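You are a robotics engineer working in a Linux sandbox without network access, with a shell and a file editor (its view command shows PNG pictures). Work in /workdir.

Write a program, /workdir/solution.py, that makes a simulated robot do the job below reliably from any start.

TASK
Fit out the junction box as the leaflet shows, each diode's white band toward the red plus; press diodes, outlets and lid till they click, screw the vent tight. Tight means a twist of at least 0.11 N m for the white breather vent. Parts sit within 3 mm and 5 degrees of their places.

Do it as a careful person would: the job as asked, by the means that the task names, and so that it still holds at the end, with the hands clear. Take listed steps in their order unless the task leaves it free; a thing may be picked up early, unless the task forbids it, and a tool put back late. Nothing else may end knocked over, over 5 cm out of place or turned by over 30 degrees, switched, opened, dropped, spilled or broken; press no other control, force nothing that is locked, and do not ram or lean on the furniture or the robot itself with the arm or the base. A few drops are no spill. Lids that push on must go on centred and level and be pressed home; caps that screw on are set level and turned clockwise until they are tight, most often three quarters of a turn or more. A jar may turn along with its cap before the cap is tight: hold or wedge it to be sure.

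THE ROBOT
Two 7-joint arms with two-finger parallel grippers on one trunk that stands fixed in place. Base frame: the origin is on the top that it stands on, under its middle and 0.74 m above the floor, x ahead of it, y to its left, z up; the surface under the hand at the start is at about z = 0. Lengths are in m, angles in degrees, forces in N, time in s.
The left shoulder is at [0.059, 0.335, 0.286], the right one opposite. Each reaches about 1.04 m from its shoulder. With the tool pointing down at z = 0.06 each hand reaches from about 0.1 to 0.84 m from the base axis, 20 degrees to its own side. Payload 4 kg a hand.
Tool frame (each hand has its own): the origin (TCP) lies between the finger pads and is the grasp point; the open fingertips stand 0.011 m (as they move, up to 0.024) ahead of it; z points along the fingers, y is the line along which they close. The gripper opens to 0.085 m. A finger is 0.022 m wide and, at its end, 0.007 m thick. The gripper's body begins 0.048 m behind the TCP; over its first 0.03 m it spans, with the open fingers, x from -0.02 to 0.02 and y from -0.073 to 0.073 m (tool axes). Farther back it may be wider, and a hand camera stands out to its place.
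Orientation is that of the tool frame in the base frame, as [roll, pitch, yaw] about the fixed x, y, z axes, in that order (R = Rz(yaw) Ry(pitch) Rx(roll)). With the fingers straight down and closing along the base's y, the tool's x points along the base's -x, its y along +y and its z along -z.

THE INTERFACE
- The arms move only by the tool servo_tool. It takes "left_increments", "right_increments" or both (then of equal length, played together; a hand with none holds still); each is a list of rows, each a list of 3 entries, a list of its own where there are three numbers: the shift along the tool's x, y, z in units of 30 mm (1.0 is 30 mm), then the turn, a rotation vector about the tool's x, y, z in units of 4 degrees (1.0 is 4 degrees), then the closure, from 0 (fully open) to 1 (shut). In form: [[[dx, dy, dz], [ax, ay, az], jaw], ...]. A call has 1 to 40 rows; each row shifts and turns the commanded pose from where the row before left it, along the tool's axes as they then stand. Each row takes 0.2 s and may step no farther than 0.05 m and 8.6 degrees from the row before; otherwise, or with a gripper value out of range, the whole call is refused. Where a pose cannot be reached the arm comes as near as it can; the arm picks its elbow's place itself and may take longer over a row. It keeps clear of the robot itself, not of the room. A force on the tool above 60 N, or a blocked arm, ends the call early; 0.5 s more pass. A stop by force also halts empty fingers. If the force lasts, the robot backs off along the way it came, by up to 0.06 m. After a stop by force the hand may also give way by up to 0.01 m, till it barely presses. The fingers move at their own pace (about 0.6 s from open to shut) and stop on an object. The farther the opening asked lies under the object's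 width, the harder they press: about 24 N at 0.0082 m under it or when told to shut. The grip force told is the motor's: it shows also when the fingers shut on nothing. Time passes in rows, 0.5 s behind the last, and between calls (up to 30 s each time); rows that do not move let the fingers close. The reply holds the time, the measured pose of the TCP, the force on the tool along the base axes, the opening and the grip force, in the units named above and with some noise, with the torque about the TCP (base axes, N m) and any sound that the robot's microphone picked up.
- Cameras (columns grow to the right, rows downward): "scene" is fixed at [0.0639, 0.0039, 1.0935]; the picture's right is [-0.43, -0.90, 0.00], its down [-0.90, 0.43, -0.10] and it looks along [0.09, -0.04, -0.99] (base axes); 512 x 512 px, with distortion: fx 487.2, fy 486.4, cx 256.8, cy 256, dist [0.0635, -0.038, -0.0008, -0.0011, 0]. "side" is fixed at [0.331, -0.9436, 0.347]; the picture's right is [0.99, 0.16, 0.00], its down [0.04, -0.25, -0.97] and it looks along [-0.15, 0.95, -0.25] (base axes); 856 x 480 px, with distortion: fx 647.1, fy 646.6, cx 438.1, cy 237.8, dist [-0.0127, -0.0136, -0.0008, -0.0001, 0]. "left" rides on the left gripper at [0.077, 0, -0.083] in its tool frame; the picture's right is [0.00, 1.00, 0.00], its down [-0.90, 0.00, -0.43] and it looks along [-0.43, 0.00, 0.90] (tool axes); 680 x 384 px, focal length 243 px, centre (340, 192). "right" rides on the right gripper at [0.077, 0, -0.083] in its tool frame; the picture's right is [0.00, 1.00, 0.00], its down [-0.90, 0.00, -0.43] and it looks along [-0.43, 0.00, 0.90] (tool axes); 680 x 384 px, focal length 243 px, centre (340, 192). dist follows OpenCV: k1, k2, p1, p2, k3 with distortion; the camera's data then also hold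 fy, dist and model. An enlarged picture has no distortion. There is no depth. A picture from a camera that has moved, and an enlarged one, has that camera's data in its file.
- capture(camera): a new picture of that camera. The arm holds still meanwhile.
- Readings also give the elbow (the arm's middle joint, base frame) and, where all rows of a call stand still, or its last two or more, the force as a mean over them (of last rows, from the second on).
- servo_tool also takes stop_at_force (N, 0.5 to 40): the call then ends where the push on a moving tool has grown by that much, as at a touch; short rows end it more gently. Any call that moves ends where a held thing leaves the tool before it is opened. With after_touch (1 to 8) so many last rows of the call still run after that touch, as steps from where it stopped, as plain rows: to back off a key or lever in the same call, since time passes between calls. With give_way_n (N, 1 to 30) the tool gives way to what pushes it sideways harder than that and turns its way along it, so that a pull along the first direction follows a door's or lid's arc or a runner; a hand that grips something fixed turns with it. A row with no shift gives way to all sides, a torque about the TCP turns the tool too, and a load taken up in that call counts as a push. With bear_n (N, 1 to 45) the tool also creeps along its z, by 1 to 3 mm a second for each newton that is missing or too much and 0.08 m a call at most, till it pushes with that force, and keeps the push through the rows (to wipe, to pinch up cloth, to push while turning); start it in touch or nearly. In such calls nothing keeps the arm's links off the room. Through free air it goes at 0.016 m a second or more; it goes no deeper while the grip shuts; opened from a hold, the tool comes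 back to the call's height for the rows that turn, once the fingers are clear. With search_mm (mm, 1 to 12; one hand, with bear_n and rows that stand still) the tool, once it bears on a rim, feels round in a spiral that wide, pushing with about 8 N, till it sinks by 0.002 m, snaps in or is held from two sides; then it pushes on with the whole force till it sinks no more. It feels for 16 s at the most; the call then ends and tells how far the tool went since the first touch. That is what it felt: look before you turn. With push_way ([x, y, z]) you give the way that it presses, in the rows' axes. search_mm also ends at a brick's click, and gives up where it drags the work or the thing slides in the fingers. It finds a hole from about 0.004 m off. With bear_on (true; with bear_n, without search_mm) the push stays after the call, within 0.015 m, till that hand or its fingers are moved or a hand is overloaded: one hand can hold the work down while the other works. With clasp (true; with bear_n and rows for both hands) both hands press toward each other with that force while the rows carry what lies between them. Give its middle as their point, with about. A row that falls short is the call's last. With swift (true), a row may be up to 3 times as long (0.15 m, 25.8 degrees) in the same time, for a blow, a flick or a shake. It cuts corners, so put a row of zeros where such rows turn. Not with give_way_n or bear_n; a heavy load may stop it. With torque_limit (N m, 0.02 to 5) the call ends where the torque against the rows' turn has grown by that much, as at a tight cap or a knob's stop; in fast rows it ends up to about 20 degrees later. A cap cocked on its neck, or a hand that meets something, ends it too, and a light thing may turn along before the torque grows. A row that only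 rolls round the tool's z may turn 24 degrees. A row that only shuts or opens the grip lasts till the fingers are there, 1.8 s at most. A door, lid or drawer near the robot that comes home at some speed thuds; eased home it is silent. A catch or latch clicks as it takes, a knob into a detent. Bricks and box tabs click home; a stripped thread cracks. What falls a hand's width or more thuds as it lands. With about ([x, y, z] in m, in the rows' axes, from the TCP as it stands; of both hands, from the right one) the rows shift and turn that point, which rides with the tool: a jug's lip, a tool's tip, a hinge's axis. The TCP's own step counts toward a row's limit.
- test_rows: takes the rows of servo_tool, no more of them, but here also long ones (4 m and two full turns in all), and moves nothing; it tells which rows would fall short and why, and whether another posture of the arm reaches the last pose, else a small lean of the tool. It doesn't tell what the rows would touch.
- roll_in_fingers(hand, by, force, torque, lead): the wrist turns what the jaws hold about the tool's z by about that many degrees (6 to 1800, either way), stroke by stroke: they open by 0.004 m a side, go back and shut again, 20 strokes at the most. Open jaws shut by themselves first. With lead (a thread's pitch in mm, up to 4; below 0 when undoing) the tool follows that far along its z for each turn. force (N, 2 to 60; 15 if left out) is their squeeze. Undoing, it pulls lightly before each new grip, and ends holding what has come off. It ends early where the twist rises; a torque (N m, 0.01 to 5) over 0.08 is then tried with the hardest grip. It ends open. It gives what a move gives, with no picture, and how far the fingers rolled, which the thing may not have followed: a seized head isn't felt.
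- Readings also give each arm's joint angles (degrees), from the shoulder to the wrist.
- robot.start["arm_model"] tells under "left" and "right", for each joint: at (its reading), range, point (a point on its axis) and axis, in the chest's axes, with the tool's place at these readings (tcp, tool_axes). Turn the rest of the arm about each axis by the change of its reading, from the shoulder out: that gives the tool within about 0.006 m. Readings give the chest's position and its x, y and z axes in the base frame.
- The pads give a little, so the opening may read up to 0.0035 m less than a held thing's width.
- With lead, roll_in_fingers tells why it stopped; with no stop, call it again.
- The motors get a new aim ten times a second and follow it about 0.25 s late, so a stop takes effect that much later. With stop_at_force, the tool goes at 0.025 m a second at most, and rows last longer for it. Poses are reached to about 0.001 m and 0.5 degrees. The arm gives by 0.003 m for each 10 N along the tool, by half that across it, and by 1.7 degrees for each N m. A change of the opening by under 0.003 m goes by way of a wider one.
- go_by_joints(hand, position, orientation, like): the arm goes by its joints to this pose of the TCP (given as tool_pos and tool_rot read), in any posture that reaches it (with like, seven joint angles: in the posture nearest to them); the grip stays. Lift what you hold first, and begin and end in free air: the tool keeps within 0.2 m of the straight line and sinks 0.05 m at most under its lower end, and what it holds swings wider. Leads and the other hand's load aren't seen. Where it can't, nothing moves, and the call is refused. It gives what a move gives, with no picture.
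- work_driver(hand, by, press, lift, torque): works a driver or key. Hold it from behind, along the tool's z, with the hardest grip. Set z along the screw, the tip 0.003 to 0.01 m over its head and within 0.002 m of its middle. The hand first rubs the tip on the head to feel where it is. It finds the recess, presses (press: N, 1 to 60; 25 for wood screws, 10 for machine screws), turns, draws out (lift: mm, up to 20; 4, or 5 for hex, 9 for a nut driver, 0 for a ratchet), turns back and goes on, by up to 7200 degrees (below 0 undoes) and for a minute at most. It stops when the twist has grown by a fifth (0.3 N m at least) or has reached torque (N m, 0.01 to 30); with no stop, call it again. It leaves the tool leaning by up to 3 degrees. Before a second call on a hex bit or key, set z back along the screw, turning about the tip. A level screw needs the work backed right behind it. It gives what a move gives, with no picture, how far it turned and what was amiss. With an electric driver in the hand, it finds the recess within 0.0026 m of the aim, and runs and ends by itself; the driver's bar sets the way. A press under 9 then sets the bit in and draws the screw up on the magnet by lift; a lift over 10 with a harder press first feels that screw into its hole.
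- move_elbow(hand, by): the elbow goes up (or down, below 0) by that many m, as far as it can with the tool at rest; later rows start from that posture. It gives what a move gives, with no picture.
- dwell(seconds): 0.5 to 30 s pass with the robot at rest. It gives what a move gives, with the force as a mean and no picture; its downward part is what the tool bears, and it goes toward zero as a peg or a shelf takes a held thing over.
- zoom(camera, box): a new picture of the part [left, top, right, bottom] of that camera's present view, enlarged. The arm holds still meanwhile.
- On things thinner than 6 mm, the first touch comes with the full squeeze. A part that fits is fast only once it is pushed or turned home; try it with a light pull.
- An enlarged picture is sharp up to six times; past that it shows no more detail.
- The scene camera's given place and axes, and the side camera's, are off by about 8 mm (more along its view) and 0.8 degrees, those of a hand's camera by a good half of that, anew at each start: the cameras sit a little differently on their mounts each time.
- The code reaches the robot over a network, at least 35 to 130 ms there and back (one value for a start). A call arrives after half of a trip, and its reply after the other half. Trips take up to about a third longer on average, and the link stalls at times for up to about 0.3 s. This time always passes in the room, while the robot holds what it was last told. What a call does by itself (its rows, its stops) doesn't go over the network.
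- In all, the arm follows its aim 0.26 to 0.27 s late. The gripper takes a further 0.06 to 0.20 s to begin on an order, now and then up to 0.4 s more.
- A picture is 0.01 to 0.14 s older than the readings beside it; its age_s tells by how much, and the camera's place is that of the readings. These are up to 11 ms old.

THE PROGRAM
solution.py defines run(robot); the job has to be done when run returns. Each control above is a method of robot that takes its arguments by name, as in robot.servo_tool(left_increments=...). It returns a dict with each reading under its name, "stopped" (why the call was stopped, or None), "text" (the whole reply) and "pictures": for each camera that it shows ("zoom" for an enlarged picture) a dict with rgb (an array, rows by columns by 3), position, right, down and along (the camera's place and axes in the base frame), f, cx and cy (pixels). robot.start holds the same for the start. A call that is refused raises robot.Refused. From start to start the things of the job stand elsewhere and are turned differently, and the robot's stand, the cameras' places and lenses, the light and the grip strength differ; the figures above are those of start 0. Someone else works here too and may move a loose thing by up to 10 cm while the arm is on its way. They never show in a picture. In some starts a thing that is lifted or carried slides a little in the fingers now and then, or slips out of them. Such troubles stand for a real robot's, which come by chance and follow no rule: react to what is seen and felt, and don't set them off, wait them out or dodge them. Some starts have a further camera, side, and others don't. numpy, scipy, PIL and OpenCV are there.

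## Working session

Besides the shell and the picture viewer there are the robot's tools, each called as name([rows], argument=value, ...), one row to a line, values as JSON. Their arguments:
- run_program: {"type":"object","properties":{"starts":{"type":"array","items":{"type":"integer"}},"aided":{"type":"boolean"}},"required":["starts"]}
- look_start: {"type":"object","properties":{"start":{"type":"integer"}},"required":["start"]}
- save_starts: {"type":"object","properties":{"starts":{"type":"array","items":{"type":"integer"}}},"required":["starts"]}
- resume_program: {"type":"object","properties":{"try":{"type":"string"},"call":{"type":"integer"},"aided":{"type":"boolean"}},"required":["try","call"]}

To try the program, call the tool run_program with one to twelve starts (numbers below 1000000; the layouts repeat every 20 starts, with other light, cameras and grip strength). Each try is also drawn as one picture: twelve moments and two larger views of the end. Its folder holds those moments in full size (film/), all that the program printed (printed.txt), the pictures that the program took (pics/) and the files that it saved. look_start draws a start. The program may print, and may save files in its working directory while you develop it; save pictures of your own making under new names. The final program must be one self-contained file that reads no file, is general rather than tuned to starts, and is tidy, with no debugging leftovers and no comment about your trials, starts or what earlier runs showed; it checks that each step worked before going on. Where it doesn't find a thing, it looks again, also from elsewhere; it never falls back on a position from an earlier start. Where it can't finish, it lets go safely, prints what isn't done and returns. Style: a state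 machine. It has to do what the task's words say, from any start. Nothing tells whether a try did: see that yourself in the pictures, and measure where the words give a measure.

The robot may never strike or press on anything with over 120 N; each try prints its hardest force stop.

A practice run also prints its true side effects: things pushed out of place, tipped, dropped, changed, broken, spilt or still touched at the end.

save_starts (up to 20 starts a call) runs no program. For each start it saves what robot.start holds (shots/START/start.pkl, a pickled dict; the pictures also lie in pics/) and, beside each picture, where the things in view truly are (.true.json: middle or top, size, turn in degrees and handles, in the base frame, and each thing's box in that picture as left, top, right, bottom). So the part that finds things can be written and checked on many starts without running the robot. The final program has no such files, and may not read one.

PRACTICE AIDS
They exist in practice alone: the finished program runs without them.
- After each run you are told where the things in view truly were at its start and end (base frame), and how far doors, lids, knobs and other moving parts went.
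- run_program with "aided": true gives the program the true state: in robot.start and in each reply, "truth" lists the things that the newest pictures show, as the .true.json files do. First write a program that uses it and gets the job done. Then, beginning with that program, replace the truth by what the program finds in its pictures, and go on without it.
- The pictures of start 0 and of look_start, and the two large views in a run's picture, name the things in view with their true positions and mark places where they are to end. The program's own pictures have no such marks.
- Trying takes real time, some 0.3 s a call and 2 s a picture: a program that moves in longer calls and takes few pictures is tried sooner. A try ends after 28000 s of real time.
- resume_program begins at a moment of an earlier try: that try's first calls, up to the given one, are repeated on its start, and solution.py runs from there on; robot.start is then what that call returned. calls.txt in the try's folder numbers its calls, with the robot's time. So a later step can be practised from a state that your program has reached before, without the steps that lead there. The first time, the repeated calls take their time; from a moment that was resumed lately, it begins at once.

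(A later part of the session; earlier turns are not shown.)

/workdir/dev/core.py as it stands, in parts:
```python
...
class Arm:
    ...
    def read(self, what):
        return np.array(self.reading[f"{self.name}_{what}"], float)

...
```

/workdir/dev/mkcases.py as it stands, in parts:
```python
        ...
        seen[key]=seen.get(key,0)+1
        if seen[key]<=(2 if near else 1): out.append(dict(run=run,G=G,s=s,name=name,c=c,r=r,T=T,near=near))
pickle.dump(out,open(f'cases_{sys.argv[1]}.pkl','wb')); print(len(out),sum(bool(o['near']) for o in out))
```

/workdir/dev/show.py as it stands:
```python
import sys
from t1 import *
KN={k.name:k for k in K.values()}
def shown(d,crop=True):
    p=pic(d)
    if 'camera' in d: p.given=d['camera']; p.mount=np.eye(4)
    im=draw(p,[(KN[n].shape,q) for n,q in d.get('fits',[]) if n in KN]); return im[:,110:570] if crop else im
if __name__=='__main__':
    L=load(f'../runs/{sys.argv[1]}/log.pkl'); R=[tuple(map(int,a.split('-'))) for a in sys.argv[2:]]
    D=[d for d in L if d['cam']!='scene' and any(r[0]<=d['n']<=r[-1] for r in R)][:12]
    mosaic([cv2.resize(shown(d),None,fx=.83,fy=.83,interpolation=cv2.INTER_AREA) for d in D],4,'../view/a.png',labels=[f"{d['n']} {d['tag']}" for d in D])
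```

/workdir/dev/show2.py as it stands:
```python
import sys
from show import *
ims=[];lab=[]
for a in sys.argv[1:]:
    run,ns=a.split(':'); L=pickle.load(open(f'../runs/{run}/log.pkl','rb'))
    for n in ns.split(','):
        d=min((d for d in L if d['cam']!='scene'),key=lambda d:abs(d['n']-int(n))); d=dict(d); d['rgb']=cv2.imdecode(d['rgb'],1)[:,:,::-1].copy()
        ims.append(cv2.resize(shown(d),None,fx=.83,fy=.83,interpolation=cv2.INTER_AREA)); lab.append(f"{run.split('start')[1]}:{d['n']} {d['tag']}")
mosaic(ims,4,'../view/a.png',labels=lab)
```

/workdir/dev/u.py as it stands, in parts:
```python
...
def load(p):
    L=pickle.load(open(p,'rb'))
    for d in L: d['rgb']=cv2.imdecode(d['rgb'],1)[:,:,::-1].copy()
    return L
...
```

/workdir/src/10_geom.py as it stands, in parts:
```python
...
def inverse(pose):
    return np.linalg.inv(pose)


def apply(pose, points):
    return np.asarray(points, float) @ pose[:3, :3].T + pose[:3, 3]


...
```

run_program(starts=[3,4,15,2,8,19,14,17,0], aided=true)

```text
start 3: the program ran to its end; ended at 7388 s after 2743 calls; force stops 3, the hardest at 63 N; side effects: none; picture: runs/020_start3/film.png
truly, at the start (base frame, m): brass terminal block middle [0.244, 0.177, 0.005], turned 73.0 degrees; brass terminal block middle [0.241, 0.113, 0.005], turned -174.0 degrees; brass terminal block middle [0.489, -0.058, 0.005], turned 57.0 degrees; brass terminal block middle [0.129, -0.03, 0.005], turned -117.0 degrees; bypass diode middle [0.291, 0.075, 0.01], turned -93.0 degrees; bypass diode middle [0.346, -0.181, 0.01], turned 17.0 degrees; bypass diode middle [0.481, -0.124, 0.01], turned -74.0 degrees; red cable outlet middle [0.25, -0.092, 0.01], turned 26.0 degrees; blue cable outlet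 middle [0.22, -0.237, 0.01], turned 174.0 degrees; finned lid middle [0.418, -0.304, 0.011], turned -86.0 degrees; white breather vent middle [0.269, 0.013, 0.01], turned -50.0 degrees; junction box leaflet middle [0.637, -0.08, 0.133], turned -90.0 degrees; diode board middle [0.408, 0.11, 0.006], turned -90.0 degrees; junction box housing middle [0.378, -0.08, 0.021], turned -90.0 degrees; scrap tray middle [0.428, 0.33, 0.015], turned -90.0 degrees; worn wheel middle [0.288, 0.34, 0.013], turned -90.0 degrees
truly, at the end (base frame, m): brass terminal block middle [0.384, -0.067, 0.015], turned 90.0 degrees; brass terminal block middle [0.241, 0.113, 0.005], turned -174.0 degrees; brass terminal block middle [0.384, -0.119, 0.015], turned 90.0 degrees; brass terminal block middle [0.384, -0.094, 0.015], turned 90.0 degrees; bypass diode middle [0.384, -0.054, 0.022], turned -90.0 degrees; bypass diode middle [0.373, -0.03, 0.024], turned -72.0 degrees; bypass diode middle [0.384, -0.08, 0.023], turned -90.0 degrees; red cable outlet middle [0.25, -0.092, 0.01], turned 26.0 degrees; blue cable outlet middle [0.22, -0.237, 0.01], turned 174.0 degrees; finned lid middle [0.418, -0.304, 0.011], turned -86.0 degrees; white breather vent middle [0.269, 0.013, 0.01], turned -50.0 degrees; roller parts board middle [0.368, 0.62, 0.01], turned -90.0 degrees; untidy teal t-shirt middle [0.316, -0.79, 0.008], its own corners (two of the hem, then the upper outer ends) [[0.125, -0.697, 0.002], [0.232, -0.61, 0.002], [0.13, -0.799, 0.008], [0.117, -0.723, 0.001]], the middle of its top edge [0.453, -0.603, 0.011], 33% lying open; new wheel middle [0.428, 0.62, 0.021], turned -90.0 degrees; worn wheel middle [0.288, 0.34, 0.013], turned -90.0 degrees
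carry: dropped on purpose
carry: dropped on purpose
carry: dropped on purpose
carry: dropped on purpose
find: stopped in row 10 (left hand): the force on the tool passed its limit at 63 N (the readings are from after the stop); the commanded pose is now the measured one
find: the arm finds no way to a pose
find: stopped in row 6 (left hand): the force on the tool passed its limit at 60 N (the readings are from after the stop); the commanded pose is now the measured one
find: no diode is to be seen
find: the arm finds no way to a pose
find: the arm finds no way to a pose
find: stopped in row 7 (left hand): the force on the tool passed its limit at 60 N (the readings are from after the stop); the commanded pose is now the measured one
carry: dropped on purpose
pick: the arm finds no way to a pose
Not done: diode, red outlet, blue outlet, lid, vent
real 10109 s

start 4: the program ran to its end; ended at 963 s after 476 calls; force stops 0; side effects: none; picture: runs/020_start4/film.png
truly, at the start (base frame, m): brass terminal block middle [0.134, 0.093, 0.005], turned -19.0 degrees; brass terminal block middle [0.254, 0.087, 0.005], turned -44.0 degrees; brass terminal block middle [0.105, 0.02, 0.005], turned 102.0 degrees; brass terminal block middle [0.233, -0.077, 0.005], turned 85.0 degrees; bypass diode middle [0.484, 0.01, 0.01], turned -129.0 degrees; bypass diode middle [0.211, -0.007, 0.01], turned 63.0 degrees; bypass diode middle [0.274, 0.264, 0.01], turned -105.0 degrees; red cable outlet middle [0.273, -0.244, 0.01], turned -15.0 degrees; blue cable outlet middle [0.151, -0.186, 0.01], turned 45.0 degrees; finned lid middle [0.427, -0.349, 0.011], turned 89.0 degrees; white breather vent middle [0.202, 0.257, 0.01], turned 19.0 degrees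; junction box housing middle [0.378, -0.08, 0.021], turned -90.0 degrees; roller leaflet middle [0.637, 0.48, 0.133], turned -90.0 degrees; junction box leaflet middle [0.616, -0.057, 0.133], turned -89.0 degrees; diode board middle [0.408, 0.11, 0.006], turned -90.0 degrees; scrap tray middle [0.428, 0.33, 0.015], turned -90.0 degrees
truly, at the end (base frame, m): brass terminal block middle [0.385, -0.041, 0.015], turned -90.0 degrees; brass terminal block middle [0.385, -0.118, 0.015], turned -90.0 degrees; brass terminal block middle [0.385, -0.092, 0.015], turned 90.0 degrees; brass terminal block middle [0.385, -0.066, 0.015], turned 90.0 degrees; bypass diode middle [0.484, 0.01, 0.01], turned -129.0 degrees; bypass diode middle [0.211, -0.007, 0.01], turned 63.0 degrees; bypass diode middle [0.416, -0.039, 0.022], turned -144.0 degrees; red cable outlet middle [0.273, -0.244, 0.01], turned -15.0 degrees; blue cable outlet middle [0.151, -0.186, 0.01], turned 45.0 degrees; finned lid middle [0.427, -0.349, 0.011], turned 89.0 degrees; white breather vent middle [0.202, 0.257, 0.01], turned 19.0 degrees; roller parts board middle [0.368, 0.62, 0.01], turned -90.0 degrees; untidy teal t-shirt middle [0.316, -0.79, 0.008], its own corners (two of the hem, then the upper outer ends) [[0.125, -0.697, 0.002], [0.233, -0.61, 0.002], [0.131, -0.799, 0.008], [0.118, -0.723, 0.001]], the middle of its top edge [0.453, -0.603, 0.011], 33% lying open; new wheel middle [0.428, 0.62, 0.021], turned -90.0 degrees; worn wheel middle [0.288, 0.34, 0.013], turned -90.0 degrees
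pick: the terminal block is not where it should be
carry: dropped on purpose
pick: the diode is not where it should be
pick: the fingers meet something beside the diode
pick: the fingers meet something beside the diode
pick: the diode is not where it should be
pick: the fingers meet something beside the diode
pick: the fingers meet something beside the diode
pick: the fingers meet something beside the diode
pick: the fingers meet something beside the diode
pick: the fingers meet something beside the diode
pick: the fingers meet something beside the diode
pick: the fingers meet something beside the diode
pick: the fingers meet something beside the diode
pick: the fingers meet something beside the diode
pick: the fingers meet something beside the diode
pick: the fingers meet something beside the diode
pick: the diode is not where it should be
pick: the fingers meet something beside the diode
pick: the diode is not where it should be
pick: the fingers meet something beside the diode
Not done: diode, diode, diode, red outlet, blue outlet, lid, vent
real 1701 s

start 15: the program ran to its end; ended at 5956 s after 2213 calls; force stops 0; side effects: none; picture: runs/020_start15/film.png
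truly, at the start (base frame, m): brass terminal block middle [0.256, 0.077, 0.005], turned 112.0 degrees; brass terminal block middle [0.184, 0.144, 0.005], turned 72.0 degrees; brass terminal block middle [0.321, 0.052, 0.005], turned -50.0 degrees; brass terminal block middle [0.257, 0.175, 0.005], turned 174.0 degrees; bypass diode middle [0.255, -0.027, 0.01], turned -140.0 degrees; bypass diode middle [0.476, 0.008, 0.01], turned -173.0 degrees; bypass diode middle [0.448, -0.2, 0.01], turned 126.0 degrees; red cable outlet middle [0.203, -0.034, 0.01], turned -7.0 degrees; blue cable outlet middle [0.189, -0.27, 0.01], turned 170.0 degrees; finned lid middle [0.4, -0.297, 0.011], turned 164.0 degrees; white breather vent middle [0.212, 0.215, 0.01], turned 165.0 degrees; diode board middle [0.408, 0.11, 0.006], turned -90.0 degrees; scrap tray middle [0.428, 0.33, 0.015], turned -90.0 degrees; junction box leaflet middle [0.631, -0.066, 0.133], turned -90.0 degrees; junction box housing middle [0.378, -0.08, 0.021], turned -90.0 degrees; worn wheel middle [0.288, 0.34, 0.013], turned -90.0 degrees
truly, at the end (base frame, m): brass terminal block middle [0.244, 0.115, 0.009], turned 161.0 degrees; brass terminal block middle [0.293, 0.098, 0.009], turned 161.0 degrees; brass terminal block middle [0.317, 0.089, 0.009], turned -19.0 degrees; brass terminal block middle [0.268, 0.106, 0.009], turned 161.0 degrees; bypass diode middle [0.282, 0.057, 0.013], turned 161.0 degrees; bypass diode middle [0.256, 0.11, 0.017], turned -19.0 degrees; bypass diode middle [0.303, 0.062, 0.011], turned 167.0 degrees; red cable outlet middle [0.203, -0.034, 0.01], turned -7.0 degrees; blue cable outlet middle [0.189, -0.27, 0.01], turned 170.0 degrees; finned lid middle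 [0.4, -0.297, 0.011], turned 164.0 degrees; white breather vent middle [0.212, 0.215, 0.01], turned 165.0 degrees; roller parts board middle [0.368, 0.62, 0.01], turned -90.0 degrees; untidy teal t-shirt middle [0.316, -0.79, 0.008], its own corners (two of the hem, then the upper outer ends) [[0.125, -0.697, 0.002], [0.233, -0.61, 0.002], [0.131, -0.799, 0.008], [0.118, -0.723, 0.001]], the middle of its top edge [0.453, -0.603, 0.011], 33% lying open; new wheel middle [0.428, 0.62, 0.021], turned -90.0 degrees; worn wheel middle [0.288, 0.34, 0.013], turned -90.0 degrees
pick: the terminal block is not where it should be
carry: dropped on purpose
carry: dropped on purpose
pick: the fingers meet something beside the diode
pick: the fingers meet something beside the diode
pick: the fingers do not hold the diode
pick: no grip reaches the diode
find: the arm finds no way to a pose
find: the arm finds no way to a pose
find: the arm finds no way to a pose
find: the arm finds no way to a pose
find: the arm finds no way to a pose
find: no diode is to be seen
Not done: diode, diode, red outlet, blue outlet, lid, vent
real 8695 s

start 2: the program ran to its end; ended at 1596 s after 754 calls; force stops 0; side effects: none; picture: runs/020_start2/film.png
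truly, at the start (base frame, m): brass terminal block middle [0.229, 0.0, 0.005], turned -74.0 degrees; brass terminal block middle [0.463, 0.224, 0.005], turned 14.0 degrees; brass terminal block middle [0.214, -0.107, 0.005], turned 49.0 degrees; brass terminal block middle [0.493, 0.103, 0.005], turned 153.0 degrees; bypass diode middle [0.485, 0.172, 0.01], turned -122.0 degrees; bypass diode middle [0.312, 0.143, 0.01], turned 5.0 degrees; bypass diode middle [0.106, -0.056, 0.01], turned 122.0 degrees; red cable outlet middle [0.266, -0.406, 0.01], turned 129.0 degrees; blue cable outlet middle [0.23, -0.249, 0.01], turned -87.0 degrees; finned lid middle [0.402, -0.34, 0.011], turned -86.0 degrees; white breather vent middle [0.321, 0.255, 0.01], turned 20.0 degrees; junction box housing middle [0.378, -0.08, 0.021], turned -90.0 degrees; junction box leaflet middle [0.637, -0.08, 0.133], turned -90.0 degrees; scrap tray middle [0.428, 0.33, 0.015], turned -90.0 degrees; diode board middle [0.408, 0.11, 0.006], turned -90.0 degrees; roller leaflet middle [0.637, 0.48, 0.133], turned -90.0 degrees
truly, at the end (base frame, m): brass terminal block middle [0.384, -0.067, 0.015], turned -90.0 degrees; brass terminal block middle [0.384, -0.119, 0.015], turned -90.0 degrees; brass terminal block middle [0.385, -0.041, 0.015], turned -90.0 degrees; brass terminal block middle [0.384, -0.093, 0.015], turned 90.0 degrees; bypass diode middle [0.418, -0.103, 0.02], turned -90.0 degrees; bypass diode middle [0.384, -0.08, 0.023], turned -90.0 degrees; bypass diode middle [0.384, -0.054, 0.023], turned -90.0 degrees; red cable outlet middle [0.266, -0.406, 0.01], turned 129.0 degrees; blue cable outlet middle [0.23, -0.249, 0.01], turned -87.0 degrees; finned lid middle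 [0.402, -0.34, 0.011], turned -86.0 degrees; white breather vent middle [0.321, 0.255, 0.01], turned 20.0 degrees; untidy teal t-shirt middle [0.316, -0.79, 0.008], its own corners (two of the hem, then the upper outer ends) [[0.125, -0.697, 0.002], [0.232, -0.61, 0.002], [0.13, -0.799, 0.008], [0.117, -0.723, 0.001]], the middle of its top edge [0.453, -0.603, 0.011], 33% lying open
carry: the diode has slid in the fingers
carry: dropped on purpose
find: the arm finds no way to a pose
find: the arm finds no way to a pose
find: the arm finds no way to a pose
find: the arm finds no way to a pose
find: the arm finds no way to a pose
find: the arm finds no way to a pose
find: the arm finds no way to a pose
find: the arm finds no way to a pose
find: the arm finds no way to a pose
find: the arm finds no way to a pose
find: the arm finds no way to a pose
find: the arm finds no way to a pose
find: the arm finds no way to a pose
find: the arm finds no way to a pose
find: the arm finds no way to a pose
find: the arm finds no way to a pose
find: the arm finds no way to a pose
find: the arm finds no way to a pose
find: the arm finds no way to a pose
finish: the arm finds no way to a pose
Not done: diode, red outlet, blue outlet, lid, vent
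real 3058 s

start 8: the program ran to its end; ended at 1494 s after 817 calls; force stops 0; side effects: none; picture: runs/020_start8/film.png
truly, at the start (base frame, m): brass terminal block middle [0.278, 0.233, 0.005], turned -17.0 degrees; brass terminal block middle [0.315, 0.157, 0.005], turned 164.0 degrees; brass terminal block middle [0.42, 0.325, 0.005], turned -60.0 degrees; brass terminal block middle [0.3, 0.343, 0.005], turned 72.0 degrees; bypass diode middle [0.364, -0.122, 0.01], turned -79.0 degrees; bypass diode middle [0.496, 0.078, 0.01], turned 31.0 degrees; bypass diode middle [0.3, 0.057, 0.01], turned 63.0 degrees; red cable outlet middle [0.197, -0.141, 0.01], turned -67.0 degrees; blue cable outlet middle [0.113, -0.188, 0.01], turned -174.0 degrees; finned lid middle [0.377, -0.236, 0.011], turned 37.0 degrees; white breather vent middle [0.239, 0.181, 0.01], turned -88.0 degrees; diode board middle [0.408, 0.21, 0.006], turned -90.0 degrees; scrap tray middle [0.428, 0.43, 0.015], turned -90.0 degrees; worn wheel middle [0.288, 0.44, 0.013], turned -90.0 degrees; junction box housing middle [0.378, 0.02, 0.021], turned -90.0 degrees; roller leaflet middle [0.636, 0.58, 0.133], turned -90.0 degrees
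truly, at the end (base frame, m): brass terminal block middle [0.384, 0.033, 0.015], turned -90.0 degrees; brass terminal block middle [0.384, 0.059, 0.015], turned 90.0 degrees; brass terminal block middle [0.384, -0.018, 0.015], turned 89.0 degrees; brass terminal block middle [0.384, 0.007, 0.015], turned -90.0 degrees; bypass diode middle [0.384, -0.005, 0.023], turned -90.0 degrees; bypass diode middle [0.384, 0.02, 0.023], turned -90.0 degrees; bypass diode middle [0.384, 0.046, 0.023], turned -90.0 degrees; red cable outlet middle [0.318, 0.078, 0.038], turned -91.0 degrees; blue cable outlet middle [0.113, -0.188, 0.01], turned -174.0 degrees; finned lid middle [0.377, -0.236, 0.011], turned 37.0 degrees; white breather vent middle [0.239, 0.181, 0.01], turned -88.0 degrees; roller parts board middle [0.368, 0.72, 0.01], turned -90.0 degrees; worn wheel middle [0.288, 0.44, 0.013], turned -90.0 degrees; new wheel middle [0.428, 0.72, 0.021], turned -90.0 degrees; scrap tray middle [0.428, 0.43, 0.015], turned -90.0 degrees
carry: stopped in row 15 (left hand): the held thing left the tool; the commanded pose is now the measured one
carry: stopped in row 6 (left hand): the held thing left the tool; the commanded pose is now the measured one
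carry: dropped on purpose
find: the arm finds no way to a pose
find: the arm finds no way to a pose
find: the arm finds no way to a pose
find: the arm finds no way to a pose
find: the arm finds no way to a pose
find: the arm finds no way to a pose
find: the arm finds no way to a pose
find: the arm finds no way to a pose
find: the arm finds no way to a pose
find: the arm finds no way to a pose
find: the arm finds no way to a pose
find: the arm finds no way to a pose
find: the arm finds no way to a pose
find: the arm finds no way to a pose
find: the arm finds no way to a pose
find: the arm finds no way to a pose
find: the arm finds no way to a pose
find: the arm finds no way to a pose
find: the arm finds no way to a pose
finish: the arm finds no way to a pose
Not done: red outlet, blue outlet, lid, vent
real 2834 s

start 19: the program ran to its end; ended at 1349 s after 670 calls; force stops 0; side effects: none; picture: runs/020_start19/film.png
truly, at the start (base frame, m): brass terminal block middle [0.157, 0.263, 0.005], turned -89.0 degrees; brass terminal block middle [0.48, -0.09, 0.005], turned 45.0 degrees; brass terminal block middle [0.308, 0.212, 0.005], turned 117.0 degrees; brass terminal block middle [0.178, 0.367, 0.005], turned -7.0 degrees; bypass diode middle [0.349, 0.313, 0.01], turned -65.0 degrees; bypass diode middle [0.488, 0.239, 0.01], turned -36.0 degrees; bypass diode middle [0.302, 0.285, 0.01], turned 47.0 degrees; red cable outlet middle [0.183, -0.14, 0.01], turned -32.0 degrees; blue cable outlet middle [0.257, -0.192, 0.01], turned -12.0 degrees; finned lid middle [0.432, -0.267, 0.011], turned 66.0 degrees; white breather vent middle [0.234, 0.099, 0.01], turned -174.0 degrees; junction box housing middle [0.378, 0.02, 0.021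], turned -90.0 degrees; scrap tray middle [0.428, 0.43, 0.015], turned -90.0 degrees; junction box leaflet middle [0.628, 0.029, 0.133], turned -89.0 degrees; worn wheel middle [0.288, 0.44, 0.013], turned -90.0 degrees; diode board middle [0.408, 0.21, 0.006], turned -90.0 degrees
truly, at the end (base frame, m): brass terminal block middle [0.384, 0.033, 0.015], turned -90.0 degrees; brass terminal block middle [0.385, 0.059, 0.015], turned 90.0 degrees; brass terminal block middle [0.384, 0.008, 0.015], turned 90.0 degrees; brass terminal block middle [0.178, 0.367, 0.005], turned -7.0 degrees; bypass diode middle [0.349, 0.313, 0.01], turned -65.0 degrees; bypass diode middle [0.488, 0.239, 0.01], turned -36.0 degrees; bypass diode middle [0.302, 0.285, 0.01], turned 47.0 degrees; red cable outlet middle [0.183, -0.14, 0.01], turned -32.0 degrees; blue cable outlet middle [0.257, -0.192, 0.01], turned -12.0 degrees; finned lid middle [0.432, -0.267, 0.011], turned 66.0 degrees; white breather vent middle [0.234, 0.099, 0.01], turned -174.0 degrees; roller parts board middle [0.368, 0.72, 0.01], turned -90.0 degrees; worn wheel middle [0.288, 0.44, 0.013], turned -90.0 degrees; new wheel middle [0.428, 0.72, 0.021], turned -90.0 degrees; scrap tray middle [0.428, 0.43, 0.015], turned -90.0 degrees
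pick: no grip reaches the terminal block
find: the arm finds no way to a pose
find: the arm finds no way to a pose
find: the arm finds no way to a pose
find: the arm finds no way to a pose
find: the arm finds no way to a pose
find: the arm finds no way to a pose
find: the arm finds no way to a pose
find: the arm finds no way to a pose
find: the arm finds no way to a pose
find: the arm finds no way to a pose
find: the arm finds no way to a pose
find: the arm finds no way to a pose
find: the arm finds no way to a pose
find: the arm finds no way to a pose
find: the arm finds no way to a pose
find: the arm finds no way to a pose
find: the arm finds no way to a pose
find: the arm finds no way to a pose
find: the arm finds no way to a pose
finish: the arm finds no way to a pose
Not done: terminal block, diode, diode, diode, red outlet, blue outlet, lid, vent
real 2457 s

start 14: the program ran to its end; ended at 1333 s after 755 calls; force stops 0; side effects: none; picture: runs/020_start14/film.png
truly, at the start (base frame, m): brass terminal block middle [0.215, 0.133, 0.005], turned 72.0 degrees; brass terminal block middle [0.2, -0.14, 0.005], turned -173.0 degrees; brass terminal block middle [0.276, -0.001, 0.005], turned 70.0 degrees; brass terminal block middle [0.152, -0.09, 0.005], turned -91.0 degrees; bypass diode middle [0.267, 0.122, 0.01], turned 178.0 degrees; bypass diode middle [0.315, 0.122, 0.01], turned -128.0 degrees; bypass diode middle [0.5, -0.034, 0.01], turned 30.0 degrees; red cable outlet middle [0.416, -0.413, 0.01], turned -37.0 degrees; blue cable outlet middle [0.266, -0.147, 0.01], turned 165.0 degrees; finned lid middle [0.273, -0.35, 0.011], turned 21.0 degrees; white breather vent middle [0.379, 0.14, 0.01], turned -130.0 degrees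; junction box leaflet middle [0.637, -0.18, 0.133], turned -90.0 degrees; scrap tray middle [0.428, 0.23, 0.015], turned -90.0 degrees; junction box housing middle [0.378, -0.18, 0.021], turned -90.0 degrees; worn wheel middle [0.288, 0.24, 0.013], turned -90.0 degrees; roller leaflet middle [0.637, 0.38, 0.133], turned -90.0 degrees
truly, at the end (base frame, m): brass terminal block middle [0.385, -0.192, 0.015], turned 90.0 degrees; brass terminal block middle [0.385, -0.166, 0.015], turned 90.0 degrees; brass terminal block middle [0.385, -0.218, 0.015], turned 90.0 degrees; brass terminal block middle [0.384, -0.14, 0.015], turned 90.0 degrees; bypass diode middle [0.385, -0.205, 0.023], turned -90.0 degrees; bypass diode middle [0.385, -0.153, 0.023], turned -90.0 degrees; bypass diode middle [0.385, -0.179, 0.023], turned -90.0 degrees; red cable outlet middle [0.329, -0.14, 0.026], turned -90.0 degrees; blue cable outlet middle [0.329, -0.218, 0.026], turned -90.0 degrees; finned lid middle [0.39, -0.147, 0.043], turned 96.0 degrees; white breather vent middle [0.379, 0.14, 0.01], turned -130.0 degrees; untidy teal t-shirt middle [0.316, -0.89, 0.008], its own corners (two of the hem, then the upper outer ends) [[0.125, -0.797, 0.002], [0.233, -0.71, 0.002], [0.131, -0.899, 0.008], [0.118, -0.823, 0.001]], the middle of its top edge [0.453, -0.703, 0.011], 33% lying open
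carry: the diode has slid in the fingers
set_down: stopped in row 14 (right hand): the held thing left the tool; the commanded pose is now the measured one
set_down: stopped in row 11 (right hand): the held thing left the tool; the commanded pose is now the measured one
carry: dropped on purpose
find: the arm finds no way to a pose
find: the arm finds no way to a pose
find: the arm finds no way to a pose
find: the arm finds no way to a pose
find: the arm finds no way to a pose
find: the arm finds no way to a pose
find: the arm finds no way to a pose
find: the arm finds no way to a pose
find: the arm finds no way to a pose
find: the arm finds no way to a pose
find: the arm finds no way to a pose
find: the arm finds no way to a pose
find: the arm finds no way to a pose
find: the arm finds no way to a pose
find: the arm finds no way to a pose
find: the arm finds no way to a pose
find: the arm finds no way to a pose
find: the arm finds no way to a pose
find: the arm finds no way to a pose
finish: the arm finds no way to a pose
Not done: lid, vent
real 2598 s

start 17: the program ran to its end; ended at 2646 s after 1152 calls; force stops 1, the hardest at 60 N; side effects: none; picture: runs/020_start17/film.png
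truly, at the start (base frame, m): brass terminal block middle [0.102, -0.118, 0.005], turned -24.0 degrees; brass terminal block middle [0.403, 0.05, 0.005], turned 137.0 degrees; brass terminal block middle [0.389, -0.015, 0.005], turned 45.0 degrees; brass terminal block middle [0.22, 0.266, 0.005], turned -149.0 degrees; bypass diode middle [0.172, -0.069, 0.01], turned 152.0 degrees; bypass diode middle [0.101, 0.051, 0.01], turned 99.0 degrees; bypass diode middle [0.394, -0.092, 0.01], turned -20.0 degrees; red cable outlet middle [0.375, -0.387, 0.01], turned -169.0 degrees; blue cable outlet middle [0.141, -0.288, 0.01], turned 16.0 degrees; finned lid middle [0.289, -0.24, 0.011], turned 8.0 degrees; white breather vent middle [0.357, 0.229, 0.01], turned 29.0 degrees; junction box leaflet middle [0.537, -0.08, 0.133], turned -90.0 degrees; diode board middle [0.308, 0.11, 0.006], turned -90.0 degrees; junction box housing middle [0.278, -0.08, 0.021], turned -90.0 degrees; scrap tray middle [0.328, 0.33, 0.015], turned -90.0 degrees; roller leaflet middle [0.537, 0.48, 0.133], turned -90.0 degrees
truly, at the end (base frame, m): brass terminal block middle [0.284, -0.119, 0.015], turned 90.0 degrees; brass terminal block middle [0.284, -0.093, 0.015], turned 90.0 degrees; brass terminal block middle [0.284, -0.041, 0.015], turned 90.0 degrees; brass terminal block middle [0.284, -0.067, 0.015], turned 90.0 degrees; bypass diode middle [0.243, -0.052, 0.022], turned -138.0 degrees; bypass diode middle [0.284, -0.079, 0.023], turned -90.0 degrees; bypass diode middle [0.284, -0.053, 0.023], turned -90.0 degrees; red cable outlet middle [0.375, -0.387, 0.01], turned -169.0 degrees; blue cable outlet middle [0.141, -0.288, 0.01], turned 16.0 degrees; finned lid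 middle [0.289, -0.24, 0.011], turned 8.0 degrees; white breather vent middle [0.357, 0.229, 0.01], turned 29.0 degrees; untidy teal t-shirt middle [0.216, -0.79, 0.008], its own corners (two of the hem, then the upper outer ends) [[0.025, -0.697, 0.002], [0.133, -0.61, 0.002], [0.031, -0.799, 0.008], [0.018, -0.723, 0.001]], the middle of its top edge [0.353, -0.603, 0.011], 33% lying open; junction box housing middle [0.278, -0.08, 0.021], turned -90.0 degrees
carry: stopped in row 17 (left hand): the held thing left the tool; the commanded pose is now the measured one
carry: stopped in row 17 (right hand): the held thing left the tool; the commanded pose is now the measured one
set_down: stopped in row 17 (right hand): the held thing left the tool; the commanded pose is now the measured one
find: stopped in row 18 (right hand): the force on the tool passed its limit at 60 N (the readings are from after the stop); the commanded pose is now the measured one
find: the arm finds no way to a pose
find: the arm finds no way to a pose
find: the arm finds no way to a pose
find: the arm finds no way to a pose
find: the arm finds no way to a pose
find: the arm finds no way to a pose
find: the arm finds no way to a pose
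find: the arm finds no way to a pose
find: the arm finds no way to a pose
find: the arm finds no way to a pose
find: the arm finds no way to a pose
find: the arm finds no way to a pose
find: the arm finds no way to a pose
find: the arm finds no way to a pose
find: the arm finds no way to a pose
find: the arm finds no way to a pose
find: the arm finds no way to a pose
find: the arm finds no way to a pose
find: the arm finds no way to a pose
finish: the arm finds no way to a pose
Not done: diode, red outlet, blue outlet, lid, vent
real 4576 s

start 0: the program ran to its end; ended at 859 s after 520 calls; force stops 0; side effects: none; picture: runs/020_start0/film.png
truly, at the start (base frame, m): brass terminal block middle [0.181, -0.068, 0.005], turned 87.0 degrees; brass terminal block middle [0.493, 0.075, 0.005], turned 7.0 degrees; brass terminal block middle [0.157, 0.243, 0.005], turned 107.0 degrees; brass terminal block middle [0.498, -0.159, 0.005], turned -107.0 degrees; bypass diode middle [0.259, 0.055, 0.01], turned 89.0 degrees; bypass diode middle [0.512, -0.01, 0.01], turned 124.0 degrees; bypass diode middle [0.278, 0.215, 0.01], turned 79.0 degrees; red cable outlet middle [0.338, -0.26, 0.01], turned 92.0 degrees; blue cable outlet middle [0.08, -0.208, 0.01], turned 92.0 degrees; finned lid middle [0.456, -0.283, 0.011], turned 102.0 degrees; white breather vent middle [0.284, -0.109, 0.01], turned -91.0 degrees; scrap tray middle [0.428, 0.33, 0.015], turned -90.0 degrees; diode board middle [0.408, 0.11, 0.006], turned -90.0 degrees; worn wheel middle [0.288, 0.34, 0.013], turned -90.0 degrees; roller leaflet middle [0.637, 0.48, 0.133], turned -90.0 degrees; junction box housing middle [0.378, -0.08, 0.021], turned -90.0 degrees
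truly, at the end (base frame, m): brass terminal block middle [0.383, -0.041, 0.015], turned -89.0 degrees; brass terminal block middle [0.384, -0.093, 0.015], turned -89.0 degrees; brass terminal block middle [0.384, -0.119, 0.015], turned 90.0 degrees; brass terminal block middle [0.384, -0.067, 0.015], turned -89.0 degrees; bypass diode middle [0.384, -0.054, 0.023], turned -89.0 degrees; bypass diode middle [0.384, -0.08, 0.023], turned -89.0 degrees; bypass diode middle [0.384, -0.106, 0.023], turned -89.0 degrees; red cable outlet middle [0.328, -0.041, 0.026], turned -90.0 degrees; blue cable outlet middle [0.329, -0.119, 0.026], turned -90.0 degrees; finned lid middle [0.378, -0.08, 0.042], turned 91.0 degrees; white breather vent middle [0.378, -0.08, 0.056], turned 140.0 degrees; roller parts board middle [0.368, 0.62, 0.01], turned -90.0 degrees; untidy teal t-shirt middle [0.316, -0.79, 0.008], its own corners (two of the hem, then the upper outer ends) [[0.125, -0.697, 0.002], [0.232, -0.61, 0.002], [0.13, -0.799, 0.008], [0.117, -0.723, 0.001]], the middle of its top edge [0.453, -0.603, 0.011], 33% lying open; new wheel middle [0.428, 0.62, 0.021], turned -90.0 degrees; worn wheel middle [0.288, 0.34, 0.013], turned -90.0 degrees
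carry: stopped in row 14 (right hand): the held thing left the tool; the commanded pose is now the measured one
carry: dropped on purpose
All parts are fitted.
real 1487 s
```

```bash
cd /workdir; for s in 2 8 19 14 17; do echo "--- $s"; grep -m1 -B6 "finds no way" runs/020_start$s/trace.txt | sed -E "s/ F \[.*//; s/, / /g" | cut -c1-260 | awk 'NR<=2 || NR==6'; done; for s in 3 17; do echo "--- $s"; grep -B2 "^ #.*passed its limit" runs/020_start$s/trace.txt | grep "^ #" | sed -E "s/ M \[.*//"; done; echo; grep -h "^ #.*left the tool" runs/0*/trace.txt | sed -E "s/ F \[.*row/ row/; s/\(.*//" | tr '\n' ';'; grep -h -B2 "has slid" runs/020*/trace.txt | cut -c1-130
```

```text
--- 2
   rummage #635 diode 90 []
 #636 left hand would fall short: row 5 6 7 8 9 10 11 12 13 14 15 16 17 18 19 20 21 22 23 24 (row 5: the arm would meet the robot's body; short by 0.02 m and 1.0 degrees; another posture of the arm reaches the last pose) [89.2 43.3 -31.7 64.3 21.6 77.8 121.8] 
 #640 left hand would fall short: row 5 6 7 8 9 10 11 12 13 14 15 16 17 18 19 20 21 22 23 24 (row 5: the arm would meet the robot's body; short by 0.02 m and 1.0 degrees; another posture of the arm reaches the last pose) [103.3 39.6 -1.6 65.1 1.0 75.3 135.2] [
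--- 8
   rummage #698 red outlet 90 []
 #699 right hand would fall short: row 5 6 7 8 9 10 11 12 13 14 15 16 17 18 19 20 21 22 (row 5: the arm would meet the robot's body; short by 0.061 m and 13.0 degrees; another posture of the arm reaches the last pose) [-24.0 12.8 53.2 111.7 -11.5 60.8 30.6] [7
 #703 right hand would fall short: row 5 6 7 8 9 10 11 12 13 14 15 16 17 18 19 20 21 22 (row 5: the arm would meet the robot's body; short by 0.061 m and 13.0 degrees; another posture of the arm reaches the last pose) [-24.0 12.8 53.2 111.7 -11.5 60.8 30.6] [1
--- 19
   rummage #551 terminal block 90 []
 #552 right hand would fall short: row 4 5 6 7 8 9 10 11 12 13 14 15 16 17 18 19 20 21 (row 4: the arm would meet the robot's body; short by 0.02 m and 5.0 degrees; another posture of the arm reaches the last pose) [-58.4 10.3 12.4 110.6 -2.8 59.4 114.0] [76.3
 #556 right hand would fall short: row 4 5 6 7 8 9 10 11 12 13 14 15 16 17 18 19 20 21 (row 4: the arm would meet the robot's body; short by 0.02 m and 5.0 degrees; another posture of the arm reaches the last pose) [-58.4 10.4 12.4 110.6 -2.8 59.5 114.0] [94.7
--- 14
   rummage #636 lid 90 []
 #637 left hand would fall short: row 5 6 7 8 9 10 11 12 13 14 15 16 17 18 19 20 21 22 23 (row 5: the arm would meet the robot's body; short by 0.03 m and 1.0 degrees; another posture of the arm reaches the last pose) [83.7 45.6 -43.3 65.1 29.6 79.7 117.1] [-3
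 #641 left hand would fall short: row 5 6 7 8 9 10 11 12 13 14 15 16 17 18 19 20 21 22 23 (row 5: the arm would meet the robot's body; short by 0.04 m and 1.0 degrees; another posture of the arm reaches the last pose) [97.1 39.7 -13.1 66.1 8.3 75.0 130.6] [-36
--- 17
   rummage #1033 diode 90 [(0.1 [15.0 -33.0 27.0] [-0.47 0.75 -0.47]) (0.06 [13.0 -39.0 26.0] [-0.43 0.88 -0.19])]
 #1034 left hand would fall short: row 5 6 7 8 9 10 11 12 13 14 15 16 17 18 19 20 21 22 23 24 (row 5: the arm would meet the robot's body; short by 0.014 m and 0.0 degrees; another posture of the arm reaches the last pose) [96.8 40.8 -13.4 63.8 9.1 76.3 130.8]
 #1038 left hand would fall short: row 5 6 7 8 9 10 11 12 13 14 15 16 17 18 19 20 21 22 23 24 (row 5: the arm would meet the robot's body; short by 0.009 m and 0.0 degrees; another posture of the arm reaches the last pose) [97.4 40.5 -13.5 64.5 9.2 76.0 130.0]
--- 3
 #874 1859.2  l  [349.7, 509.3, 123.6] F [1.1, -2.0, 2.8]
 #1449 3555.8  l  [332.2, 453.9, 126.2] F [0.1, -0.7, 3.7]
 #2657 7224.4  l  [358.5, 444.7, 119.8] F [2.7, 1.9, -2.8]
--- 17
 #713 1549.6  l  [188.4, 650.8, 232.8] F [1.2, 0.7, 0.6]
 #715 1553.8  r  [579.1, -409.3, 227.6] F [0.0, 0.1, 0.2]

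 #68 77.7  r  [386.1, -68.3, 73.7] row 10 ; #294 348.4  r  [328.7, -40.1, 67.8] row 3 ; #210 244.7  r  [306.0, 5.0, 100.8] row 12 ; #57 89.8  r  [375.9, -42.0, 71.2] row 10 ; #58 93.6  r  [230.5, 178.2, 71.6] row 8 ; #144 201.1  l  [354.8, 157.8, 71.8] row 10 ; #805 953.7  r  [266.6, 300.7, 53.4] row 6 ; #835 1010.3  r  [237.1, 289.4, 84.7] row 8 ; #950 1180.1  l  [256.9, 8.3, 73.0] row 24 ; #5 569.6  r {'stop_at_force': 4} [382.3, -79.6, 63.7] row 5 ; #203 365.1  l  [367.1, 96.7, 70.8] row 10 ; #115 185.8  r  [395.4, -75.2, 71.0] row 14 ; #181 266.7  r  [249.0, 38.8, 82.2] row 14 ; #370 558.7  r  [222.0, 14.2, 61.8] row 11 ; #169 238.8  l  [270.6, -56.1, 80.4] row 17 ; #212 323.4  r  [190.1, -0.5, 84.6] row 17 ; #325 523.0  r  [172.0, 55.9, 81.6] row 17 ; #112 160.1  l  [403.9, 189.6, 71.5] row 15 ; #254 377.0  l  [377.9, -34.3, 79.5] row 6 ; #176 260.8  r  [382.8, -153.7, 80.5] F [-0.1, 0.0, -0.3] M [-0.01, 0.01, -0.04] w 14.2 41.6 left_mean force: [0.14, -0.15, 0.08] 
   fit diode [0.23, -2.15, -0.01, -0.09, 0.0, 0.68] 0.62
!! SETBACK the diode has slid in the fingers
--
 #168 251.0  l  [385.2, -50.2, 83.1] F [0.0, -0.2, -0.5] M [0.02, 0.0, 0.03] w 14.1 26.4 left_mean force: [0.22, 0.1, -0.01] | rig
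   fit diode [-0.08, -3.49, 0.52, -14.24, -0.26, -0.12] 0.66
!! SETBACK the diode has slid in the fingers
```

```bash
cd /workdir && for s in 3 4 15 2 8 14 17 0; do echo "--- $s"; grep -E "DROPPED|rummage|SETBACK|grip |CHECK|SET_DOWN" runs/020_start$s/trace.txt | grep -v purpose | awk '/DROPPED|left the tool/{n++; c=0} n>0 && c<5 {print; c++}' | sed -E 's/terminal block/blk/; s/, / /g; s/\) \(.*//; s/\(.... hand.*//; s/\(..... hand.*//' | cut -c1-100; done | head -120
```

```text
--- 3
   DROPPED at [5.49 48.44 0.0]
   rummage #121 blk 90 [(0.75 [384.0 -22.0 20.0] [-0.0 -1.0 0.0]
   rummage #127 blk 37 [(0.81 [384.0 -22.0 19.0] [-0.0 1.0 -0.0]
   grip right 40 46 93.0 [0.0 1.0 0.0]
== SET_DOWN blk call 134 cpu 53
   DROPPED at [-44.29 28.64 0.0]
   rummage #230 blk 90 [(0.75 [352.0 -70.0 20.0] [0.0 1.0 0.0]
   rummage #236 blk 37 [(0.73 [352.0 -70.0 19.0] [0.0 -1.0 -0.0]
   grip right 40 46 63.0 [0.0 1.0 0.0]
== SET_DOWN blk call 246 cpu 92
   DROPPED at [20.04 -61.78 0.0]
   rummage #344 diode 90 [(0.14 [387.0 -41.0 26.0] [0.53 0.5 -0.68]
   rummage #350 diode 31 []
   grip right 14 26 0.0 None
== CHECK diode call 393 cpu 156
   DROPPED at [18.67 -27.22 0.0]
   rummage #423 diode 90 [(0.15 [376.0 -46.0 24.0] [0.7 0.35 0.62]
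   rummage #429 diode 31 []
   rummage #446 diode 31 [(0.24 [263.0 -119.0 -2.0] [0.04 -0.97 0.22]
   rummage #452 diode 31 [(0.34 [266.0 14.0 -3.0] [0.2 0.98 0.02]
   DROPPED at [-1.87 55.03 0.0]
   rummage #2729 diode 90 [(0.69 [372.0 -30.0 25.0] [0.52 0.83 0.2]
   rummage #2735 diode 31 [(0.67 [372.0 -30.0 24.0] [0.53 0.83 0.17]
!! SETBACK the arm finds no way to a pose
   grip left 14 26 6.25 [0.0 0.0 1.0]
--- 4
   DROPPED at [37.75 53.75 0.0]
   rummage #233 diode 90 [(0.45 [415.0 -39.0 23.0] [0.02 1.0 -0.02]
   rummage #239 diode 31 [(0.54 [416.0 -47.0 22.0] [-0.43 0.9 0.1]
!! SETBACK the diode is not where it should be
   grip right 14 26 25.0 [-0.0 -0.0 1.0]
--- 15
   DROPPED at [-25.84 -54.82 0.0]
   rummage #209 diode 90 [(0.27 [337.0 -106.0 18.0] [-0.84 0.53 -0.06]
   rummage #215 diode 31 [(0.24 [338.0 -111.0 18.0] [-0.72 0.56 -0.41]
   grip right 14 26 0.0 None
== CHECK diode call 254 cpu 117
   DROPPED at [-25.77 -13.63 0.0]
   rummage #284 diode 90 [(0.61 [341.0 -96.0 17.0] [1.0 0.0 -0.02]
   rummage #290 diode 31 [(0.29 [341.0 -111.0 12.0] [-0.88 0.48 0.02]
   rummage #307 diode 31 [(0.36 [443.0 -269.0 2.0] [0.42 0.83 0.37]
   rummage #313 diode 31 [(0.26 [446.0 -351.0 4.0] [-0.2 0.61 0.77]
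--- 2
   DROPPED at [8.48 -24.44 0.0]
   rummage #324 diode 90 [(0.26 [422.0 -106.0 22.0] [-0.78 -0.59 0.22]
   rummage #332 diode 31 [(0.45 [416.0 -98.0 10.0] [-0.13 0.5 0.86]
   rummage #349 diode 31 [(0.3 [288.0 -390.0 2.0] [0.33 -0.94 -0.09]
   rummage #355 diode 31 []
--- 8
!! SETBACK stopped in row 15 
   rummage #120 blk 90 []
   grip left 40 52 12.0 None
== CHECK blk call 157 cpu 52
   rummage #175 blk 37 [(0.32 [590.0 244.0 55.0] [-0.69 -0.25 -0.68]
!! SETBACK stopped in row 6 
   rummage #262 diode 90 [(0.54 [300.0 57.0 10.0] [0.05 0.1 0.99]
   grip left 14 20 43.25 None
== CHECK diode call 290 cpu 125
   grip left 14 26 0.0 None
   DROPPED at [-47.46 55.93 0.0]
   rummage #445 red outlet 90 [(0.26 [318.0 76.0 33.0] [0.99 -0.06 0.11]
   rummage #451 red outlet 55 [(0.29 [317.0 79.0 37.0] [0.96 -0.23 -0.15]
   rummage #468 red outlet 90 [(0.46 [318.0 78.0 38.0] [0.87 0.0 0.49]
   rummage #474 red outlet 55 [(0.3 [319.0 77.0 37.0] [0.97 -0.11 0.23]
--- 14
!! SETBACK stopped in row 14 
   rummage #189 diode 90 []
   grip right 14 26 0.0 None
== CHECK diode call 230 cpu 78
   grip right 14 26 0.0 None
!! SETBACK stopped in row 11 
   grip right 17.8 29.8 0.0 None
== CHECK blue outlet call 410 cpu 115
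   grip right 23.4 35.4 12.0 None
   DROPPED at [15.35 48.8 0.0]
   rummage #440 lid 90 [(0.18 [386.0 -101.0 33.0] [-0.94 0.1 0.34]
   rummage #457 lid 90 [(0.19 [388.0 -100.0 34.0] [-0.93 0.01 0.36]
   rummage #463 lid 90 [(0.3 [385.0 -145.0 60.0] [-0.85 -0.25 0.47]
   rummage #469 lid 98 [(0.21 [383.0 -101.0 36.0] [-0.95 0.11 0.28]
--- 17
!! SETBACK stopped in row 17 
   rummage #177 diode 90 [(0.13 [252.0 -58.0 30.0] [-0.4 -0.7 0.59]
   rummage #183 diode 31 []
   grip right 14 26 22.0 None
!! SETBACK stopped in row 17 
   rummage #220 diode 90 [(0.12 [243.0 -65.0 28.0] [0.82 -0.57 -0.02]
   grip right 14 26 0.0 None
== CHECK diode call 258 cpu 121
   grip left 23 29 3.0 [-0.0 -0.0 1.0]
!! SETBACK stopped in row 17 
   rummage #333 diode 90 [(0.13 [246.0 -62.0 32.0] [0.49 -0.85 -0.21])]
   grip right 23 35 50.0 [1.0 0.0 0.0]
== SET_DOWN diode call 360 cpu 167
   grip right 23 35 0.0 [0.0 0.0 1.0]
--- 0
!! SETBACK stopped in row 14 
   rummage #123 blk 90 [(0.56 [460.0 -20.0 9.0] [-0.0 1.0 0.01]
   grip right 40 52 72.25 [0.0 1.0 0.0]
== SET_DOWN blk call 139 cpu 51
   grip right 40 52 6.25 [0.0 0.0 1.0]
   DROPPED at [6.01 25.49 0.0]
   rummage #463 vent 90 [(0.93 [383.0 -55.0 63.0] [-0.22 -0.08 0.97]
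   rummage #469 vent 29 [(0.91 [383.0 -56.0 63.0] [-0.27 -0.08 0.96]
   grip right 21.7 33.7 50.0 [0.0 0.0 1.0]
== SET_DOWN vent call 479 cpu 125
```

```bash
cd /workdir/dev && python3 - <<'P'
s=open('mkcases.py').read()
s=s.replace("if seen[key]<=(2 if near else 1):","if seen[key]<=(2 if near else 1) and (near or (res and res[0][0]>0.3)):")
open('mkcases.py','w').write(s)
P
python3 mkcases.py 020 2; python3 - <<'P'
import pickle,numpy as np, core as C
for o in pickle.load(open('cases_020.pkl','rb')):
    H=o['s']['housing']; N=[(C.apply(C.inverse(H),c).round().tolist(),t) for c,t in o['near'] if c[2]>12.5]
    res=o['G'][0]['rum'][3]
    if N: print(o['run'][9:],o['G'][-1]['n'],o['name'][:5],round(o['r']),N,round(res[0][0],2) if res else None)
P
```

```text
112 48
0 463 vent 90 [([5.0, 25.0, 63.0], 15)] 0.93
0 469 vent 29 [([5.0, 25.0, 63.0], 15)] 0.91
14 440 lid 90 [([12.0, 33.0, 43.0], 4)] 0.18
14 457 lid 90 [([12.0, 33.0, 43.0], 4)] 0.19
14 469 lid 98 [([12.0, 33.0, 43.0], 4)] 0.21
15 209 diode 90 [([-36.0, -17.0, 17.0], 90)] 0.27
15 215 diode 31 [([-36.0, -17.0, 17.0], 90)] 0.24
15 284 diode 90 [([-38.0, -16.0, 17.0], 90), ([-35.0, -51.0, 17.0], 90)] 0.61
15 290 diode 31 [([-38.0, -16.0, 17.0], 90)] 0.29
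15 319 diode 90 [([-38.0, -16.0, 17.0], 90), ([-35.0, -51.0, 17.0], 90)] 0.31
15 325 diode 31 [([-38.0, -16.0, 17.0], 90)] 0.42
15 433 diode 31 [([-96.0, 137.0, 13.0], 46)] 0.52
15 475 diode 90 [([-96.0, 137.0, 13.0], 46)] 0.24
15 493 diode 90 [([-122.0, 190.0, 17.0], 0)] 0.26
15 754 diode 90 [([-96.0, 137.0, 13.0], 46)] 0.38
15 778 diode 90 [([-122.0, 190.0, 17.0], 0)] 0.39
17 177 diode 90 [([-35.0, 29.0, 22.0], 90)] 0.13
17 220 diode 90 [([-35.0, 29.0, 22.0], 90)] 0.12
2 324 diode 90 [([40.0, -23.0, 20.0], 180)] 0.26
2 332 diode 31 [([40.0, -23.0, 20.0], 180)] 0.45
2 367 diode 90 [([40.0, -23.0, 20.0], 180)] 0.51
2 373 diode 31 [([40.0, -23.0, 20.0], 180)] 0.28
3 121 termi 90 [([5.0, 58.0, 19.0], 90)] 0.75
3 127 termi 37 [([5.0, 58.0, 19.0], 90)] 0.81
3 230 termi 90 [([-27.0, 10.0, 19.0], 90)] 0.75
3 236 termi 37 [([-27.0, 10.0, 19.0], 90)] 0.73
3 344 diode 90 [([23.0, -54.0, 31.0], 83)] 0.14
3 423 diode 90 [([23.0, -55.0, 31.0], 83), ([3.0, -32.0, 27.0], 90)] 0.15
3 458 diode 90 [([23.0, -55.0, 31.0], 83), ([3.0, -32.0, 27.0], 90)] 0.19
3 488 diode 31 [([3.0, -32.0, 27.0], 90)] 0.77
3 641 diode 90 [([23.0, -55.0, 31.0], 83)] 0.18
3 671 diode 90 [([23.0, -55.0, 31.0], 83)] 0.37
3 2729 diode 90 [([-5.0, 50.0, 24.0], 80)] 0.69
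3 2735 diode 31 [([-5.0, 50.0, 24.0], 80)] 0.67
4 233 diode 90 [([37.0, 41.0, 22.0], 90)] 0.45
4 239 diode 31 [([37.0, 41.0, 22.0], 90)] 0.54
4 249 diode 31 [([37.0, 41.0, 22.0], 90)] 0.54
8 445 red o 90 [([-60.0, 58.0, 38.0], 60)] 0.26
8 451 red o 55 [([-60.0, 58.0, 38.0], 60)] 0.29
8 468 red o 90 [([-60.0, 58.0, 38.0], 60)] 0.46
8 474 red o 55 [([-60.0, 58.0, 38.0], 60)] 0.3
```

```bash
cd /workdir/dev && python3 show2.py 020_start15:212,215 020_start17:174,177 020_start2:329,332 020_start3:341,344 020_start4:236,239 020_start8:448,451 020_start14:437,440,466,469
```

```text
(no output)
```

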